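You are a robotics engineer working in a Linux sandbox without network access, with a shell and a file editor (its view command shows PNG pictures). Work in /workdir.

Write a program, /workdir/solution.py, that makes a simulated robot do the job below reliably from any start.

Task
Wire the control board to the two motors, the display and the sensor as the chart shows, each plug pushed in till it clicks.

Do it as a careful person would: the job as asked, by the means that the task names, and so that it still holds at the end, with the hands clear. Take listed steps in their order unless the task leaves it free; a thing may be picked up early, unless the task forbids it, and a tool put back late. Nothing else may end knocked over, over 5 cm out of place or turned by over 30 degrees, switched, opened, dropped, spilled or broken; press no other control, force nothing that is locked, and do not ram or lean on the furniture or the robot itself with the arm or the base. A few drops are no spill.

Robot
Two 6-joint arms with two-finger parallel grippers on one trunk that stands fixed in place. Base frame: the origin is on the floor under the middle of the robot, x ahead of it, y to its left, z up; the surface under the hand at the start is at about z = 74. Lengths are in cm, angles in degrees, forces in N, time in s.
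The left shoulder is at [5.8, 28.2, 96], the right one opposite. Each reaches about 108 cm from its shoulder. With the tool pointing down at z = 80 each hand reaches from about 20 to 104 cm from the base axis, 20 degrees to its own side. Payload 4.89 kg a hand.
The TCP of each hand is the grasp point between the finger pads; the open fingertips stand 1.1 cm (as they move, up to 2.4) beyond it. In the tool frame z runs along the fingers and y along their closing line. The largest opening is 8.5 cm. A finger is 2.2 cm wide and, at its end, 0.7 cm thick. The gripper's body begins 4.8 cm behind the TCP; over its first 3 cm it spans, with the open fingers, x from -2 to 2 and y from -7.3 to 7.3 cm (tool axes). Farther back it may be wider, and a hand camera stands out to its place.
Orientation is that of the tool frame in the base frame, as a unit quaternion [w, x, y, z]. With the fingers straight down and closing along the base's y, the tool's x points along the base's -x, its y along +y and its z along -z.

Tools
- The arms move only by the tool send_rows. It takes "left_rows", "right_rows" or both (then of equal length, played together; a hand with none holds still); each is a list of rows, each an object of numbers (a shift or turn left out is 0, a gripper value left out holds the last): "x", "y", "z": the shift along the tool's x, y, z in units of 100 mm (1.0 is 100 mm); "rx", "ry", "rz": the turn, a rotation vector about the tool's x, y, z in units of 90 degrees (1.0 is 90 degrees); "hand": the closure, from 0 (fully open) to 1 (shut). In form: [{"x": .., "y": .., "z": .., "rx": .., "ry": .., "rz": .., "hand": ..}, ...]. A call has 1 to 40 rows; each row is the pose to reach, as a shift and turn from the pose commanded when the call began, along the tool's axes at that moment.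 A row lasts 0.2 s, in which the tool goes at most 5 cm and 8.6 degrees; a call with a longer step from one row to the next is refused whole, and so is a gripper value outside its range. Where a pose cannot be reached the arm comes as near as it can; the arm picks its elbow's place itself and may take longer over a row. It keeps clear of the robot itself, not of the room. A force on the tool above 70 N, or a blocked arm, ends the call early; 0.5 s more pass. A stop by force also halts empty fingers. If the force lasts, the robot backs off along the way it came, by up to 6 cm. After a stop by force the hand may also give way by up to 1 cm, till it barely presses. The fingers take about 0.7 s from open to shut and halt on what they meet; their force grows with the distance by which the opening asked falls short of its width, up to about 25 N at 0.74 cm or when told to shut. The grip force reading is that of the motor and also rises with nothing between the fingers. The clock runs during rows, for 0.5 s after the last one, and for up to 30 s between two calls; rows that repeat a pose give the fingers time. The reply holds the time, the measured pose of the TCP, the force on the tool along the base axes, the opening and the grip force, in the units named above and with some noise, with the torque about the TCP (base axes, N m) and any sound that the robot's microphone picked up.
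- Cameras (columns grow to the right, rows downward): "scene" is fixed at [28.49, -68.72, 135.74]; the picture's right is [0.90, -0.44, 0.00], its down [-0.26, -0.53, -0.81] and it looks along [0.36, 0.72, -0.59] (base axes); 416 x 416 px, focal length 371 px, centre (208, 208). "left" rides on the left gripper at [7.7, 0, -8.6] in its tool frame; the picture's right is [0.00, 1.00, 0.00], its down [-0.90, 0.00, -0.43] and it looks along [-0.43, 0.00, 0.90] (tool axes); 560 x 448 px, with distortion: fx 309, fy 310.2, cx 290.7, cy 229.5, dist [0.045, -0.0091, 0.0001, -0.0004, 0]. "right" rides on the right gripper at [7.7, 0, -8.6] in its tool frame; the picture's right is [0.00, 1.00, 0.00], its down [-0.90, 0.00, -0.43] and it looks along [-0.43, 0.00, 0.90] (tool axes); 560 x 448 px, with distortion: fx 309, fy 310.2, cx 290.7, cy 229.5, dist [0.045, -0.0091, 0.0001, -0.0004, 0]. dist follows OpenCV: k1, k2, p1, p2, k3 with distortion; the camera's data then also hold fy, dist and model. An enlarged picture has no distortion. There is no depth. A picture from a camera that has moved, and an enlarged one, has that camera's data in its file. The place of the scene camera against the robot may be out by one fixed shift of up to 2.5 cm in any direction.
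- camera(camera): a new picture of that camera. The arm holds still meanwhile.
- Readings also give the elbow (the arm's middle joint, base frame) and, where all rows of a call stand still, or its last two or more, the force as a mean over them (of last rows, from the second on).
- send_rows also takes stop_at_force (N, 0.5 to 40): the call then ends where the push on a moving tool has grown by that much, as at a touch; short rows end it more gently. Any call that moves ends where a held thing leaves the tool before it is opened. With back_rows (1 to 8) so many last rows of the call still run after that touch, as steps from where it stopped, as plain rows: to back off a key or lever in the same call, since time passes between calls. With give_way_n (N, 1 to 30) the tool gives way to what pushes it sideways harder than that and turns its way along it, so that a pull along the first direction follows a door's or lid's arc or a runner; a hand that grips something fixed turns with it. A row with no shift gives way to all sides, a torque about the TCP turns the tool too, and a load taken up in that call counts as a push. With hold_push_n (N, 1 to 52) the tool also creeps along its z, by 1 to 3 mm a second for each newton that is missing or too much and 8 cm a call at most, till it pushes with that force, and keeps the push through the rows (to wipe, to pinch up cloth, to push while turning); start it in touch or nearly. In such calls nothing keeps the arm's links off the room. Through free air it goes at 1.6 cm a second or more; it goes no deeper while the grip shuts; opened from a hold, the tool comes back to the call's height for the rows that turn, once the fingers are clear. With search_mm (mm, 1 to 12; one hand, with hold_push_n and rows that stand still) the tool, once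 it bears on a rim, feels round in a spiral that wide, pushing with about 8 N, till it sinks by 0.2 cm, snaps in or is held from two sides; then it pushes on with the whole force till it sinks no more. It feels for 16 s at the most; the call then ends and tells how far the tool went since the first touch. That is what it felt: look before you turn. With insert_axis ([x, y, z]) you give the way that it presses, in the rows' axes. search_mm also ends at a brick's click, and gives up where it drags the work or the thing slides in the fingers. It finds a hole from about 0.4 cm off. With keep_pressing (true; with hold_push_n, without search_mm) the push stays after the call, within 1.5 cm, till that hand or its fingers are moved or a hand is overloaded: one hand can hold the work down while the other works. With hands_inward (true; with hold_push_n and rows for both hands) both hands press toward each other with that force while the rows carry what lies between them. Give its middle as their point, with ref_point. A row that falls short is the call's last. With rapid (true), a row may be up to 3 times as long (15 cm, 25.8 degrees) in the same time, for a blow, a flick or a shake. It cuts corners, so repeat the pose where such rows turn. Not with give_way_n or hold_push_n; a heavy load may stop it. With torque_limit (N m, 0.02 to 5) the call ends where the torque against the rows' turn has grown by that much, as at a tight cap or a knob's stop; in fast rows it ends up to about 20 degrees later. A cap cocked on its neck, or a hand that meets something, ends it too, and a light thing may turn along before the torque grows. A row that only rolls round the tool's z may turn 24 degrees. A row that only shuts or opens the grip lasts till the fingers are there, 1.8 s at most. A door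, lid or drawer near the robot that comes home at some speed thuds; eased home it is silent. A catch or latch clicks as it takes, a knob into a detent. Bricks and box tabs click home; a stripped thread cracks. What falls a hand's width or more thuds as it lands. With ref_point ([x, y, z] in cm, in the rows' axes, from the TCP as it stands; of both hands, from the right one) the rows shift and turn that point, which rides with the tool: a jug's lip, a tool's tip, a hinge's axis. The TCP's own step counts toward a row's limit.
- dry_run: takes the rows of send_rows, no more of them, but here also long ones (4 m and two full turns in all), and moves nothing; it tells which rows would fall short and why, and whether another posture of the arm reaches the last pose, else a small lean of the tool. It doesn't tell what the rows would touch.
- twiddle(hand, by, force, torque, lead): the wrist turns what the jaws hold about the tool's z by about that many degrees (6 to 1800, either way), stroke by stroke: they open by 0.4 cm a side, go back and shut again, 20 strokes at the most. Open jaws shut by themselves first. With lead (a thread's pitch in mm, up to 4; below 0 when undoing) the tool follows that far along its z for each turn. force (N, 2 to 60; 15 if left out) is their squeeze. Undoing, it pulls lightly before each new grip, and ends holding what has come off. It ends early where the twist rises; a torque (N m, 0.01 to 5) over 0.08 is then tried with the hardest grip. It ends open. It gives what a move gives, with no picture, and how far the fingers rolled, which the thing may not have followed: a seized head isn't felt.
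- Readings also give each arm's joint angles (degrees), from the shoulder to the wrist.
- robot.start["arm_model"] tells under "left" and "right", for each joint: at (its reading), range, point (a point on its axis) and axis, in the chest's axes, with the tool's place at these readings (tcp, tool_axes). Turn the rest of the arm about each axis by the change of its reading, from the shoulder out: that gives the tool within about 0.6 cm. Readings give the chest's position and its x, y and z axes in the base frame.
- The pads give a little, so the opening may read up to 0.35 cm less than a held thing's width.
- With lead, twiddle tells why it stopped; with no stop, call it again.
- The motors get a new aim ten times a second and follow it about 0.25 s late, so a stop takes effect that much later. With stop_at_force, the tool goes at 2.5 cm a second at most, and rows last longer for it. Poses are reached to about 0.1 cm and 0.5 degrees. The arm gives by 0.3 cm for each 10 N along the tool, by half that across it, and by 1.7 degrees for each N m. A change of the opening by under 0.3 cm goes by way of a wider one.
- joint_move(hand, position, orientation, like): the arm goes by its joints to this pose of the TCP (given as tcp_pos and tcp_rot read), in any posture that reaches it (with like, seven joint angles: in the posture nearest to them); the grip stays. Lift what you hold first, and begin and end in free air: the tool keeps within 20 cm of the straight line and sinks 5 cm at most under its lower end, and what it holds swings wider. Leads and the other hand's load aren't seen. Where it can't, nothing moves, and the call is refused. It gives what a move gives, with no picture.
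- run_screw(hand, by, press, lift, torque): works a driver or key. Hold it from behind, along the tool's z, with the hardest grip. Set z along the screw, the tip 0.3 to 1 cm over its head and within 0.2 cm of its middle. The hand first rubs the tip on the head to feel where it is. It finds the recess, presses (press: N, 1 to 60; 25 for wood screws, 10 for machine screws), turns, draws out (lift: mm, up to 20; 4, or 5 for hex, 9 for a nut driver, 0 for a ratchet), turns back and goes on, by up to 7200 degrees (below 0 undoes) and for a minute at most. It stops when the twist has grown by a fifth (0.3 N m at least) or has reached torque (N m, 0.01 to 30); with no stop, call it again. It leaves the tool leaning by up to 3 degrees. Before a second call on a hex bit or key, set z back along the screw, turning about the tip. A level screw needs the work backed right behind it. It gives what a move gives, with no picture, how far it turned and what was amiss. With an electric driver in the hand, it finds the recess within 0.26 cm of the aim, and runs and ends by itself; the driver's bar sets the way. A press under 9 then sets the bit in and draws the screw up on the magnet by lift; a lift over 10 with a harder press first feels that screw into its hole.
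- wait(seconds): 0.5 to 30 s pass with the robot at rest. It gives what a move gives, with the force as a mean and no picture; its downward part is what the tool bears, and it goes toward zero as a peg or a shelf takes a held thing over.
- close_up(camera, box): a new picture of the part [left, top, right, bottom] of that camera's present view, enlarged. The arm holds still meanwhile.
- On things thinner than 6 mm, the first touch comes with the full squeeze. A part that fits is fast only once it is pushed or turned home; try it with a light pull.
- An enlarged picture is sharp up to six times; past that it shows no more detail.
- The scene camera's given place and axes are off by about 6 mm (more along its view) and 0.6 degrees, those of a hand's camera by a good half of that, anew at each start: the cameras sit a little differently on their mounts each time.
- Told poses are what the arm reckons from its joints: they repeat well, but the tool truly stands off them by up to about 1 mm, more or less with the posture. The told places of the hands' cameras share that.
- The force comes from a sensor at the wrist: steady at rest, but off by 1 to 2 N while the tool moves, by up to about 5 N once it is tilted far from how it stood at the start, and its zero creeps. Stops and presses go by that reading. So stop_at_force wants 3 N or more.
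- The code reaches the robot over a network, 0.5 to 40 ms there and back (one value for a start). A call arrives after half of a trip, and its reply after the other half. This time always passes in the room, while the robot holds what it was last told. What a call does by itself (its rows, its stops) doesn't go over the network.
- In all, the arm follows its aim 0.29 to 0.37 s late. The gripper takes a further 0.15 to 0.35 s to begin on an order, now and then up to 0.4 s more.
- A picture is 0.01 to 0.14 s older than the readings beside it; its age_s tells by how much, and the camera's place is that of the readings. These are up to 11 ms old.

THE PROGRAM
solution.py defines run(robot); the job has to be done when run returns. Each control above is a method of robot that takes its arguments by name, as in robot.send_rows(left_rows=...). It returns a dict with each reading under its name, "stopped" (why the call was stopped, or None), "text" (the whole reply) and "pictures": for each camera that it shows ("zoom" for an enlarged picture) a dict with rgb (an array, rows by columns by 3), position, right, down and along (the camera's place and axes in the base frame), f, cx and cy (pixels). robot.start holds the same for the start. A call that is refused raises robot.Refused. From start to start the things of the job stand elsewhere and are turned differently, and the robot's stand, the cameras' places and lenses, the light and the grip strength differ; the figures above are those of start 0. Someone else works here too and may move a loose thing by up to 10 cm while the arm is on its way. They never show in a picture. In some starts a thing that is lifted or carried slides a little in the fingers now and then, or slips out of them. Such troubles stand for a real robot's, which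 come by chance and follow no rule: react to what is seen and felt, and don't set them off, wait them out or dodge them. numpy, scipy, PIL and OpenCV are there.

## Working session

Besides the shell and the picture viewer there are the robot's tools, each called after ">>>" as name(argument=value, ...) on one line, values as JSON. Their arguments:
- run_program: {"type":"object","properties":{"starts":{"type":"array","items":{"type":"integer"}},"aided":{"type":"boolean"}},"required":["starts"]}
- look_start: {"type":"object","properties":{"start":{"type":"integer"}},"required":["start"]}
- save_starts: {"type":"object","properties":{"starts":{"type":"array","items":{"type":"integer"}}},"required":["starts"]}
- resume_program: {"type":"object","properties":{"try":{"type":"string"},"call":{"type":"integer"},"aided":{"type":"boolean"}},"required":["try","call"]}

Start 0 reads:
time_s: 0.0
left_tcp_pos: [59.75, 27.88, 108.74]
left_tcp_rot: [0.002, 0.001, 1.0, 0.0]
left_force: [0.0, 0.0, 0.0]
left_moment: [0.0, 0.0, 0.0]
left_opening: 8.52
left_grip_force: 0.0
left_joint angles: [0.8, 6.8, 0.0, 91.0, 97.9, 90.0, 0.7]
left_elbow: [11.01, 41.19, 138.18]
right_tcp_pos: [66.19, -21.44, 106.16]
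right_tcp_rot: [0.0, 0.0, 1.0, 0.0]
right_force: [0.0, 0.0, 0.0]
right_moment: [0.0, 0.0, 0.0]
right_opening: 8.52
right_grip_force: 0.1
right_joint angles: [6.7, 18.5, 0.0, 80.3, 98.7, 90.0, 6.7]
right_elbow: [19.3, -39.7, 136.28]
chest position: [-0.0, 0.0, 96.0]
chest axes: [[1.0, 0.0, 0.0], [0.0, 1.0, 0.0], [0.0, 0.0, 1.0]]
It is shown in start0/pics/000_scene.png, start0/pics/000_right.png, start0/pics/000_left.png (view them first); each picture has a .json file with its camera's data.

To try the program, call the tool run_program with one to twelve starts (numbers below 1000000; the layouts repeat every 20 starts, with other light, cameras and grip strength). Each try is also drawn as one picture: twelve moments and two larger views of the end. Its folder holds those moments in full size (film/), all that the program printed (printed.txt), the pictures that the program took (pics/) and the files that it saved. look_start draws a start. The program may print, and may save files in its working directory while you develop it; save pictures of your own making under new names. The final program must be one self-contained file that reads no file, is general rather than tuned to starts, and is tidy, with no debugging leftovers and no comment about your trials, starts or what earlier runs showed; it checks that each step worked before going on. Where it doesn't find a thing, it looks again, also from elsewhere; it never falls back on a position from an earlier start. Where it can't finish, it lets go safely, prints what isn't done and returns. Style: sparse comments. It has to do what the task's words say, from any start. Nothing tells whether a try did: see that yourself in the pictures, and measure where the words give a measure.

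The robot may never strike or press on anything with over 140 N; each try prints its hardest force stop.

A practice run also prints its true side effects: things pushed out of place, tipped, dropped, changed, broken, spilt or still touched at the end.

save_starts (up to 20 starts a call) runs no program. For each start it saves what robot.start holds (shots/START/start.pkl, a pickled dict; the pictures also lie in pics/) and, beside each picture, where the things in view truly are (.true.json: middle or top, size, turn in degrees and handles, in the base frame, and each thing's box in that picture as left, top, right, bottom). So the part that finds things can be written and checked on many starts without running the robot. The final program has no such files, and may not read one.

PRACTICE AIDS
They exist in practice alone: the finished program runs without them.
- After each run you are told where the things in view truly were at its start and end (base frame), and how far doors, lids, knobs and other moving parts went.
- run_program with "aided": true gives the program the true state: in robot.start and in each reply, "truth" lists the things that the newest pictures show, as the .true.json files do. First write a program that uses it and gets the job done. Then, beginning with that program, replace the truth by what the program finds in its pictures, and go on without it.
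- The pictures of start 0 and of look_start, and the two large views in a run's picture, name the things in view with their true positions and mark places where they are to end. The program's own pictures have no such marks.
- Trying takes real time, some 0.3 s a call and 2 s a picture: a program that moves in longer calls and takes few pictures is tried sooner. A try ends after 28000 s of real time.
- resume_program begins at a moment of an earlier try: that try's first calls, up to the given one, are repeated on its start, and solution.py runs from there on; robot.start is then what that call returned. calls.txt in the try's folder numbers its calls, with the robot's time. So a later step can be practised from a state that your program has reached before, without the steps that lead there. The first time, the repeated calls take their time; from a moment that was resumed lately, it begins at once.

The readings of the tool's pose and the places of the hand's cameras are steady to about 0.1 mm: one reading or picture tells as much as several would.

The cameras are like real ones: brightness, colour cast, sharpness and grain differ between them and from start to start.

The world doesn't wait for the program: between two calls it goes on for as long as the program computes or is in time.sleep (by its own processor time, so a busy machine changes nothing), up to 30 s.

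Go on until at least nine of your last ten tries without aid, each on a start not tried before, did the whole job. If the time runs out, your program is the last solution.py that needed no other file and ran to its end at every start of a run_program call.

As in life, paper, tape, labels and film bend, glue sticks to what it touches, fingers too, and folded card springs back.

```bash
cd /workdir; ls -la . start0 start0/pics; cat start0/pics/*.json; nproc; free -g
```

```text
.:
total 16
drwxr-xr-x  4 agent agent 4096 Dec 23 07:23 .
drwxr-xr-x 22 root  root  4096 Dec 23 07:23 ..
drwxr-xr-x  2 agent agent 4096 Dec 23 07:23 pics
drwxr-xr-x  3 agent agent 4096 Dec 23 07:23 start0

start0:
total 12
drwxr-xr-x 3 agent agent 4096 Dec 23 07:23 .
drwxr-xr-x 4 agent agent 4096 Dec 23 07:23 ..
drwxr-xr-x 2 agent agent 4096 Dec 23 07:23 pics

start0/pics:
total 924
drwxr-xr-x 2 agent agent   4096 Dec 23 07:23 .
drwxr-xr-x 3 agent agent   4096 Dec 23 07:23 ..
-rw-r--r-- 1 agent agent    272 Jan  1  1970 000_left.json
-rw-r--r-- 1 agent agent 291704 Jan  1  1970 000_left.png
-rw-r--r-- 1 agent agent    271 Jan  1  1970 000_right.json
-rw-r--r-- 1 agent agent 343395 Jan  1  1970 000_right.png
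-rw-r--r-- 1 agent agent    197 Jan  1  1970 000_scene.json
-rw-r--r-- 1 agent agent 283816 Jan  1  1970 000_scene.png
{"position": [52.01, 27.86, 117.23], "right": [0.0022, 1.0, 0.0009], "down": [0.9011, -0.0023, 0.4337], "along": [0.4337, -0.0002, -0.9011], "f": 309.0, "cx": 290.7, "cy": 229.5, "fy": 310.2, "dist": [0.045, -0.0091, 0.0001, -0.0004, 0], "model": "radial", "age_s": 0.027}{"position": [58.61, -21.45, 114.66], "right": [0.0009, 1.0, 0.001], "down": [0.9028, -0.0012, 0.4302], "along": [0.4302, 0.0005, -0.9028], "f": 309.0, "cx": 290.7, "cy": 229.5, "fy": 310.2, "dist": [0.045, -0.0091, 0.0001, -0.0004, 0], "model": "radial", "age_s": 0.025}{"position": [28.49, -68.72, 135.74], "right": [0.8956, -0.4448, 0.0], "down": [-0.2622, -0.5279, -0.8078], "along": [0.3593, 0.7235, -0.5894], "f": 371.0, "cx": 208.0, "cy": 208.0, "age_s": 0.089}2
               total        used        free      shared  buff/cache   available
Mem:               3           0           3           0           0           3
Swap:              0           0           0
```

View /workdir/start0/pics/000_scene.png

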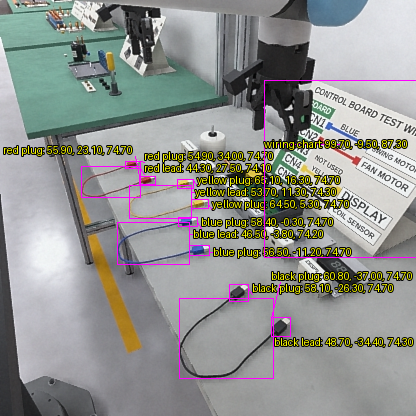

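View /workdir/start0/pics/000_right.png

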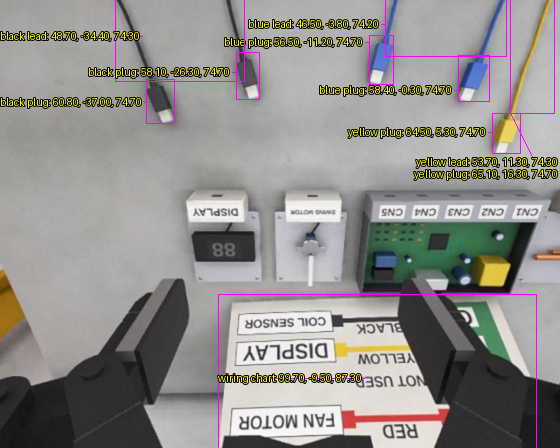

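View /workdir/start0/pics/000_left.png

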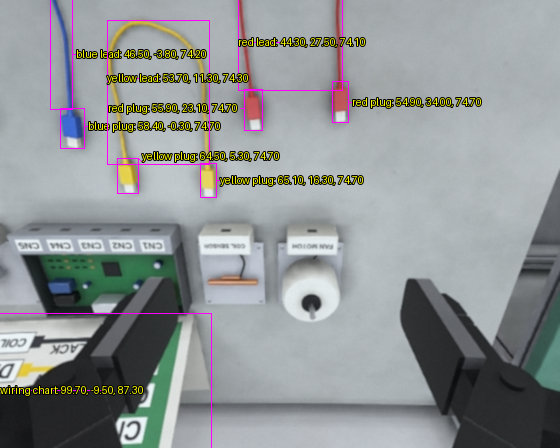

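>>> save_starts(starts=[0,1,2,3,4,5,6,7,8,9,10,11,12,13,14,15,16,17,18,19])

```text
shots/0: start.pkl, pics/000_scene.true.json, pics/000_right.true.json, pics/000_left.true.json
shots/1: start.pkl, pics/000_scene.true.json, pics/000_right.true.json, pics/000_left.true.json
shots/2: start.pkl, pics/000_scene.true.json, pics/000_right.true.json, pics/000_left.true.json
shots/3: start.pkl, pics/000_scene.true.json, pics/000_right.true.json, pics/000_left.true.json
shots/4: start.pkl, pics/000_scene.true.json, pics/000_right.true.json, pics/000_left.true.json
shots/5: start.pkl, pics/000_scene.true.json, pics/000_right.true.json, pics/000_left.true.json
shots/6: start.pkl, pics/000_scene.true.json, pics/000_right.true.json, pics/000_left.true.json
shots/7: start.pkl, pics/000_scene.true.json, pics/000_right.true.json, pics/000_left.true.json
shots/8: start.pkl, pics/000_scene.true.json, pics/000_right.true.json, pics/000_left.true.json
shots/9: start.pkl, pics/000_scene.true.json, pics/000_right.true.json, pics/000_left.true.json
shots/10: start.pkl, pics/000_scene.true.json, pics/000_right.true.json, pics/000_left.true.json
shots/11: start.pkl, pics/000_scene.true.json, pics/000_right.true.json, pics/000_left.true.json
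shots/12: start.pkl, pics/000_scene.true.json, pics/000_right.true.json, pics/000_left.true.json
shots/13: start.pkl, pics/000_scene.true.json, pics/000_right.true.json, pics/000_left.true.json
shots/14: start.pkl, pics/000_scene.true.json, pics/000_right.true.json, pics/000_left.true.json
shots/15: start.pkl, pics/000_scene.true.json, pics/000_right.true.json, pics/000_left.true.json
shots/16: start.pkl, pics/000_scene.true.json, pics/000_right.true.json, pics/000_left.true.json
shots/17: start.pkl, pics/000_scene.true.json, pics/000_right.true.json, pics/000_left.true.json
shots/18: start.pkl, pics/000_scene.true.json, pics/000_right.true.json, pics/000_left.true.json
shots/19: start.pkl, pics/000_scene.true.json, pics/000_right.true.json, pics/000_left.true.json
```

```bash
cd /workdir; python3 -V; python3 -c "
import numpy, scipy, cv2, PIL; print(numpy.__version__, scipy.__version__, cv2.__version__, PIL.__version__)"; pip list 2>/dev/null; fc-list | head -30; which gcc g++ tesseract
```

```text
Python 3.13.15
2.3.5 1.16.1 4.12.0 12.3.0bash: fc-list: command not found
which: no gcc in (/usr/local/sbin:/usr/local/bin:/usr/sbin:/usr/bin:/sbin:/bin)
which: no g++ in (/usr/local/sbin:/usr/local/bin:/usr/sbin:/usr/bin:/sbin:/bin)
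which: no tesseract in (/usr/local/sbin:/usr/local/bin:/usr/sbin:/usr/bin:/sbin:/bin)
```

```bash
cd /workdir; mkdir -p v; cat > mont0.py <<'E'
import pickle,numpy as np,cv2,sys
def load(s): return pickle.load(open(f'shots/{s}/start.pkl','rb'))
for g in range(5):
    rows=[]
    for s in range(g*4,g*4+4):
        d=load(s);P=d['pictures']
        sc=cv2.resize(P['scene']['rgb'],(448,448))
        rows.append(np.hstack([sc,P['left']['rgb'][::-1,::-1],P['right']['rgb'][::-1,::-1]]))
    cv2.imwrite(f'v/m{g}.png',np.vstack(rows)[:,:,::-1])
import json
for s in range(20):
    d=load(s)
    T={}
    for c in ('scene','left','right'):
        for t in json.load(open(f'shots/{s}/pics/000_{c}.true.json'))['things']:
            T[(t['name'],tuple(t['centre']))]=t
    print(s,d['left_tcp_pos'],d['right_tcp_pos'],d['chest position'],d['pictures']['scene']['position'],d['pictures']['left']['f'],d['pictures']['left']['dist'],d['pictures']['right']['f'])
    print('   ',[(k[0][:3],k[1],t.get('yaw')) for k,t in T.items() if 'lead' not in k[0]])
E
python3 mont0.py
```

```text
0 [59.75, 27.88, 108.74] [66.19, -21.44, 106.16] [-0.0, 0.0, 96.0] [ 28.49 -68.72 135.74] 309.0 [ 0.045  -0.0091  0.0001 -0.0004  0.    ] 309.0
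    [('blu', (58.4, -0.3, 74.7), -100.0), ('blu', (56.5, -11.2, 74.7), -100.0), ('red', (54.9, 34.0, 74.7), -85.0), ('red', (55.9, 23.1, 74.7), -85.0), ('yel', (65.1, 16.3, 74.7), -93.0), ('yel', (64.5, 5.3, 74.7), -93.0), ('bla', (58.1, -26.3, 74.7), -75.0), ('bla', (60.8, -37.0, 74.7), -76.0), ('wir', (99.7, -9.5, 87.3), -87.0)]
1 [62.07, 26.17, 100.33] [65.05, -39.29, 106.92] [0.0, -0.01, 95.98] [ 36.9  -16.53 173.21] 309.0 [ 0.045  -0.0091  0.0001 -0.0004  0.    ] 309.0
    [('blu', (68.3, -9.8, 74.7), -115.0), ('blu', (63.7, -19.8, 74.7), -115.0), ('red', (72.8, 30.8, 74.7), -90.0), ('red', (72.8, 19.8, 74.7), -90.0), ('yel', (65.4, 10.7, 74.7), -98.0), ('yel', (63.8, -0.2, 74.7), -98.0), ('bla', (62.0, -25.8, 74.7), -84.0), ('bla', (63.3, -36.7, 74.7), -84.0)]
2 [54.09, 14.65, 100.88] [60.2, -37.53, 101.56] [-0.02, 0.01, 96.01] [ 18.13 -37.79 162.05] 309.0 [ 0.045  -0.0091  0.0001 -0.0004  0.    ] 309.0
    [('blu', (56.3, -8.3, 74.7), -75.0), ('blu', (59.2, -18.9, 74.7), -75.0), ('red', (59.0, 30.8, 74.7), -118.0), ('red', (53.9, 21.1, 74.7), -118.0), ('yel', (56.4, 7.4, 74.7), -58.0), ('yel', (62.2, -1.9, 74.7), -58.0), ('bla', (58.4, -26.7, 74.7), -101.0), ('bla', (56.3, -37.5, 74.7), -101.0)]
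3 [55.17, 9.93, 107.85] [51.94, -32.24, 103.11] [0.0, -0.01, 96.02] [ 27.98  -0.97 173.35] 309.0 [ 0.045  -0.0091  0.0001 -0.0004  0.    ] 309.0
    [('blu', (67.0, -19.5, 74.7), -123.0), ('blu', (61.2, -28.8, 74.7), -122.0), ('red', (59.2, 21.1, 74.7), -101.0), ('red', (57.2, 10.2, 74.7), -101.0), ('yel', (61.0, -0.6, 74.7), -69.0), ('yel', (65.5, -9.4, 74.7), -68.0), ('bla', (57.8, -36.0, 74.7), -68.0), ('bla', (61.9, -46.2, 74.7), -68.0)]
4 [52.09, 38.36, 103.2] [55.7, -6.36, 106.92] [0.0, 0.02, 96.01] [ 11.74 109.06 154.42] 309.0 [ 0.045  -0.0091  0.0001 -0.0004  0.    ] 309.0
    [('blu', (47.0, 7.2, 74.7), -98.0), ('blu', (45.4, -3.7, 74.7), -98.0), ('red', (48.9, 45.9, 74.7), -114.0), ('red', (44.5, 35.8, 74.7), -114.0), ('yel', (53.2, 21.8, 74.7), -121.0), ('yel', (47.5, 12.4, 74.7), -121.0), ('bla', (52.4, -16.0, 74.7), -108.0), ('bla', (48.9, -26.4, 74.7), -108.0), ('wir', (85.1, 17.3, 87.3), -86.0)]
5 [68.81, 27.88, 100.15] [57.81, -19.62, 106.56] [-0.02, -0.01, 96.0] [ 50.71 -66.93 146.31] 309.0 [ 0.045  -0.0091  0.0001 -0.0004  0.    ] 309.0
    [('blu', (66.4, -0.8, 74.7), -110.0), ('blu', (62.6, -11.1, 74.7), -110.0), ('red', (63.1, 38.2, 74.7), -98.0), ('red', (61.6, 27.3, 74.7), -98.0), ('yel', (62.4, 12.3, 74.7), -118.0), ('yel', (57.3, 2.6, 74.7), -118.0), ('bla', (54.1, -23.0, 74.7), -75.0), ('bla', (56.9, -33.6, 74.7), -75.0)]
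6 [68.11, 42.16, 107.85] [55.45, -8.21, 110.13] [0.0, 0.01, 96.0] [ 31.78 -64.09 136.78] 309.0 [ 0.045  -0.0091  0.0001 -0.0004  0.    ] 309.0
    [('blu', (58.6, 6.7, 74.7), -82.0), ('blu', (60.2, -4.2, 74.7), -82.0), ('red', (53.4, 42.2, 74.7), -121.0), ('red', (47.7, 32.8, 74.7), -121.0), ('yel', (55.8, 30.1, 74.7), -75.0), ('yel', (58.7, 19.5, 74.7), -75.0), ('bla', (59.7, -17.2, 74.7), -80.0), ('bla', (61.6, -28.0, 74.7), -80.0)]
7 [54.19, 14.4, 106.13] [62.02, -36.56, 110.11] [0.02, -0.01, 96.01] [ -0.64  50.27 116.96] 309.0 [ 0.045  -0.0091  0.0001 -0.0004  0.    ] 309.0
    [('blu', (60.9, -14.2, 74.7), -85.0), ('blu', (61.7, -25.2, 74.7), -85.0), ('red', (55.1, 13.4, 74.7), -85.0), ('red', (56.0, 2.5, 74.7), -85.0), ('yel', (62.0, 9.9, 74.7), -86.0), ('yel', (62.8, -1.1, 74.7), -86.0), ('bla', (58.9, -36.6, 74.7), -87.0), ('bla', (59.5, -47.6, 74.7), -87.0)]
8 [67.65, 36.59, 104.16] [54.4, -13.52, 105.42] [0.01, 0.0, 96.0] [  4.88 -55.09 134.12] 309.0 [ 0.045  -0.0091  0.0001 -0.0004  0.    ] 309.0
    [('blu', (50.9, 3.7, 74.7), -74.0), ('blu', (54.0, -6.8, 74.7), -74.0), ('red', (48.2, 36.0, 74.7), -68.0), ('red', (51.9, 25.5, 74.7), -68.0), ('yel', (56.2, 18.7, 74.7), -110.0), ('yel', (52.4, 8.4, 74.7), -110.0), ('bla', (49.2, -16.4, 74.7), -88.0), ('bla', (49.7, -27.3, 74.7), -88.0)]
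9 [65.12, 39.0, 104.05] [54.55, -12.78, 102.53] [0.01, 0.0, 96.0] [ 17.17  76.03 142.05] 309.0 [ 0.045  -0.0091  0.0001 -0.0004  0.    ] 309.0
    [('blu', (49.7, 3.7, 74.7), -75.0), ('blu', (52.5, -7.0, 74.7), -75.0), ('red', (52.4, 43.6, 74.7), -61.0), ('red', (57.8, 34.0, 74.7), -61.0), ('yel', (51.9, 27.8, 74.7), -57.0), ('yel', (57.8, 18.6, 74.7), -57.0), ('bla', (44.1, -3.2, 74.7), -70.0), ('bla', (47.8, -13.5, 74.7), -70.0), ('wir', (89.7, 12.1, 87.3), -88.0)]
10 [61.75, 12.89, 104.57] [55.37, -31.27, 104.28] [-0.0, 0.01, 95.99] [ 14.3   10.95 205.49] 309.0 [ 0.045  -0.0091  0.0001 -0.0004  0.    ] 309.0
    [('blu', (61.7, -11.7, 74.7), -81.0), ('blu', (63.5, -22.5, 74.7), -81.0), ('red', (59.7, 24.7, 74.7), -123.0), ('red', (53.8, 15.5, 74.7), -123.0), ('yel', (61.9, 9.7, 74.7), -126.0), ('yel', (55.4, 0.7, 74.7), -126.0), ('bla', (51.7, -32.9, 74.7), -69.0), ('bla', (55.7, -43.1, 74.7), -69.0)]
11 [65.27, 28.17, 103.75] [68.63, -31.04, 104.63] [0.01, -0.0, 95.99] [ 24.56  68.77 139.19] 309.0 [ 0.045  -0.0091  0.0001 -0.0004  0.    ] 309.0
    [('blu', (45.8, -2.6, 74.7), -69.0), ('blu', (49.7, -12.9, 74.7), -69.0), ('red', (41.2, 24.2, 74.7), -85.0), ('red', (42.0, 13.1, 74.7), -85.0), ('yel', (51.3, 19.1, 74.7), -91.0), ('yel', (51.2, 8.1, 74.7), -91.0), ('bla', (49.4, -28.5, 74.7), -121.0), ('bla', (43.7, -38.0, 74.7), -121.0), ('wir', (86.5, -2.7, 87.3), -91.0)]
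12 [64.62, 30.06, 99.72] [55.21, -26.35, 101.13] [-0.0, 0.0, 96.0] [ 27.4   19.08 176.58] 309.0 [ 0.045  -0.0091  0.0001 -0.0004  0.    ] 309.0
    [('blu', (60.0, -6.9, 74.7), -80.0), ('blu', (61.9, -17.8, 74.7), -80.0), ('red', (64.9, 40.5, 74.7), -121.0), ('red', (59.2, 31.0, 74.7), -121.0), ('yel', (58.3, 14.6, 74.7), -91.0), ('yel', (58.2, 3.6, 74.7), -91.0), ('bla', (54.8, -12.9, 74.7), -120.0), ('bla', (49.1, -22.2, 74.7), -122.0), ('wir', (95.9, 4.0, 87.3), -90.0)]
13 [58.07, 19.35, 99.31] [51.89, -21.15, 104.65] [0.01, 0.0, 95.99] [ 43.18 -11.6  176.88] 309.0 [ 0.045  -0.0091  0.0001 -0.0004  0.    ] 309.0
    [('blu', (58.8, -11.9, 74.7), -73.0), ('blu', (62.1, -22.4, 74.7), -73.0), ('red', (59.7, 30.9, 74.7), -99.0), ('red', (57.9, 20.0, 74.7), -99.0), ('yel', (62.3, 13.4, 74.7), -64.0), ('yel', (67.1, 3.5, 74.7), -64.0), ('bla', (59.1, -31.5, 74.7), -62.0), ('bla', (64.2, -41.2, 74.7), -62.0)]
14 [57.79, 14.5, 103.81] [62.53, -35.38, 105.4] [-0.0, 0.0, 95.99] [ 26.7   91.18 160.85] 309.0 [ 0.045  -0.0091  0.0001 -0.0004  0.    ] 309.0
    [('blu', (58.8, -10.9, 74.7), -97.0), ('blu', (57.0, -21.7, 74.7), -99.0), ('red', (50.6, 18.2, 74.7), -100.0), ('red', (48.6, 7.4, 74.7), -100.0), ('yel', (56.7, 7.6, 74.7), -54.0), ('yel', (63.2, -1.2, 74.7), -54.0), ('bla', (57.3, -16.4, 74.7), -90.0), ('bla', (57.7, -27.5, 74.7), -91.0)]
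15 [53.04, 18.07, 101.63] [58.98, -34.55, 107.46] [0.01, -0.0, 96.01] [ 43.89  62.88 145.26] 309.0 [ 0.045  -0.0091  0.0001 -0.0004  0.    ] 309.0
    [('blu', (67.9, -6.3, 74.7), -68.0), ('blu', (71.9, -16.5, 74.7), -68.0), ('red', (68.7, 27.9, 74.7), -73.0), ('red', (71.9, 17.4, 74.7), -73.0), ('yel', (64.9, 12.1, 74.7), -70.0), ('yel', (68.7, 1.8, 74.7), -70.0), ('bla', (62.1, -19.2, 74.7), -97.0), ('bla', (60.8, -30.1, 74.7), -97.0)]
16 [66.27, 23.37, 101.97] [53.27, -27.68, 109.34] [0.03, 0.02, 96.0] [ 18.23  76.35 112.38] 309.0 [ 0.045  -0.0091  0.0001 -0.0004  0.    ] 309.0
    [('blu', (57.1, -5.9, 74.7), -97.0), ('blu', (55.8, -16.8, 74.7), -97.0), ('red', (59.8, 34.7, 74.7), -114.0), ('red', (55.4, 24.6, 74.7), -114.0), ('yel', (58.3, 11.7, 74.7), -73.0), ('yel', (61.6, 1.2, 74.7), -73.0), ('bla', (52.2, -23.3, 74.7), -91.0), ('bla', (52.0, -34.3, 74.7), -91.0), ('wir', (94.1, 8.6, 87.3), -88.0)]
17 [53.47, 16.93, 101.31] [50.13, -38.97, 101.11] [-0.0, -0.01, 96.0] [ 13.55 123.93 172.51] 309.0 [ 0.045  -0.0091  0.0001 -0.0004  0.    ] 309.0
    [('blu', (66.5, -18.1, 74.7), -89.0), ('blu', (66.6, -29.1, 74.7), -89.0), ('red', (58.2, 25.3, 74.7), -111.0), ('red', (54.3, 15.0, 74.7), -111.0), ('yel', (58.5, 3.1, 74.7), -88.0), ('yel', (58.9, -7.9, 74.7), -88.0), ('bla', (56.4, -32.3, 74.7), -53.0), ('bla', (63.0, -41.1, 74.7), -53.0)]
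18 [59.62, 32.52, 108.93] [54.0, -14.97, 105.37] [0.01, -0.02, 96.0] [ -7.06 119.43 184.42] 309.0 [ 0.045  -0.0091  0.0001 -0.0004  0.    ] 309.0
    [('blu', (62.5, 1.9, 74.7), -120.0), ('blu', (57.6, -7.1, 74.7), -122.0), ('red', (64.3, 41.2, 74.7), -78.0), ('red', (66.6, 30.5, 74.7), -78.0), ('yel', (60.7, 24.8, 74.7), -59.0), ('yel', (62.8, 14.5, 74.7), -56.0), ('bla', (58.4, -18.6, 74.7), -70.0), ('bla', (62.1, -28.9, 74.7), -70.0)]
19 [48.21, 39.76, 102.49] [60.84, -16.47, 106.87] [-0.01, -0.01, 96.01] [ 38.23   3.15 177.91] 309.0 [ 0.045  -0.0091  0.0001 -0.0004  0.    ] 309.0
    [('blu', (49.2, 9.5, 74.7), -80.0), ('blu', (51.1, -1.3, 74.7), -80.0), ('red', (43.7, 32.5, 74.7), -74.0), ('red', (46.7, 21.9, 74.7), -74.0), ('yel', (56.8, 26.1, 74.7), -116.0), ('yel', (52.0, 16.2, 74.7), -116.0), ('bla', (53.0, -9.3, 74.7), -114.0), ('bla', (48.5, -19.3, 74.7), -114.0), ('wir', (90.4, 4.1, 87.3), -91.0)]
```

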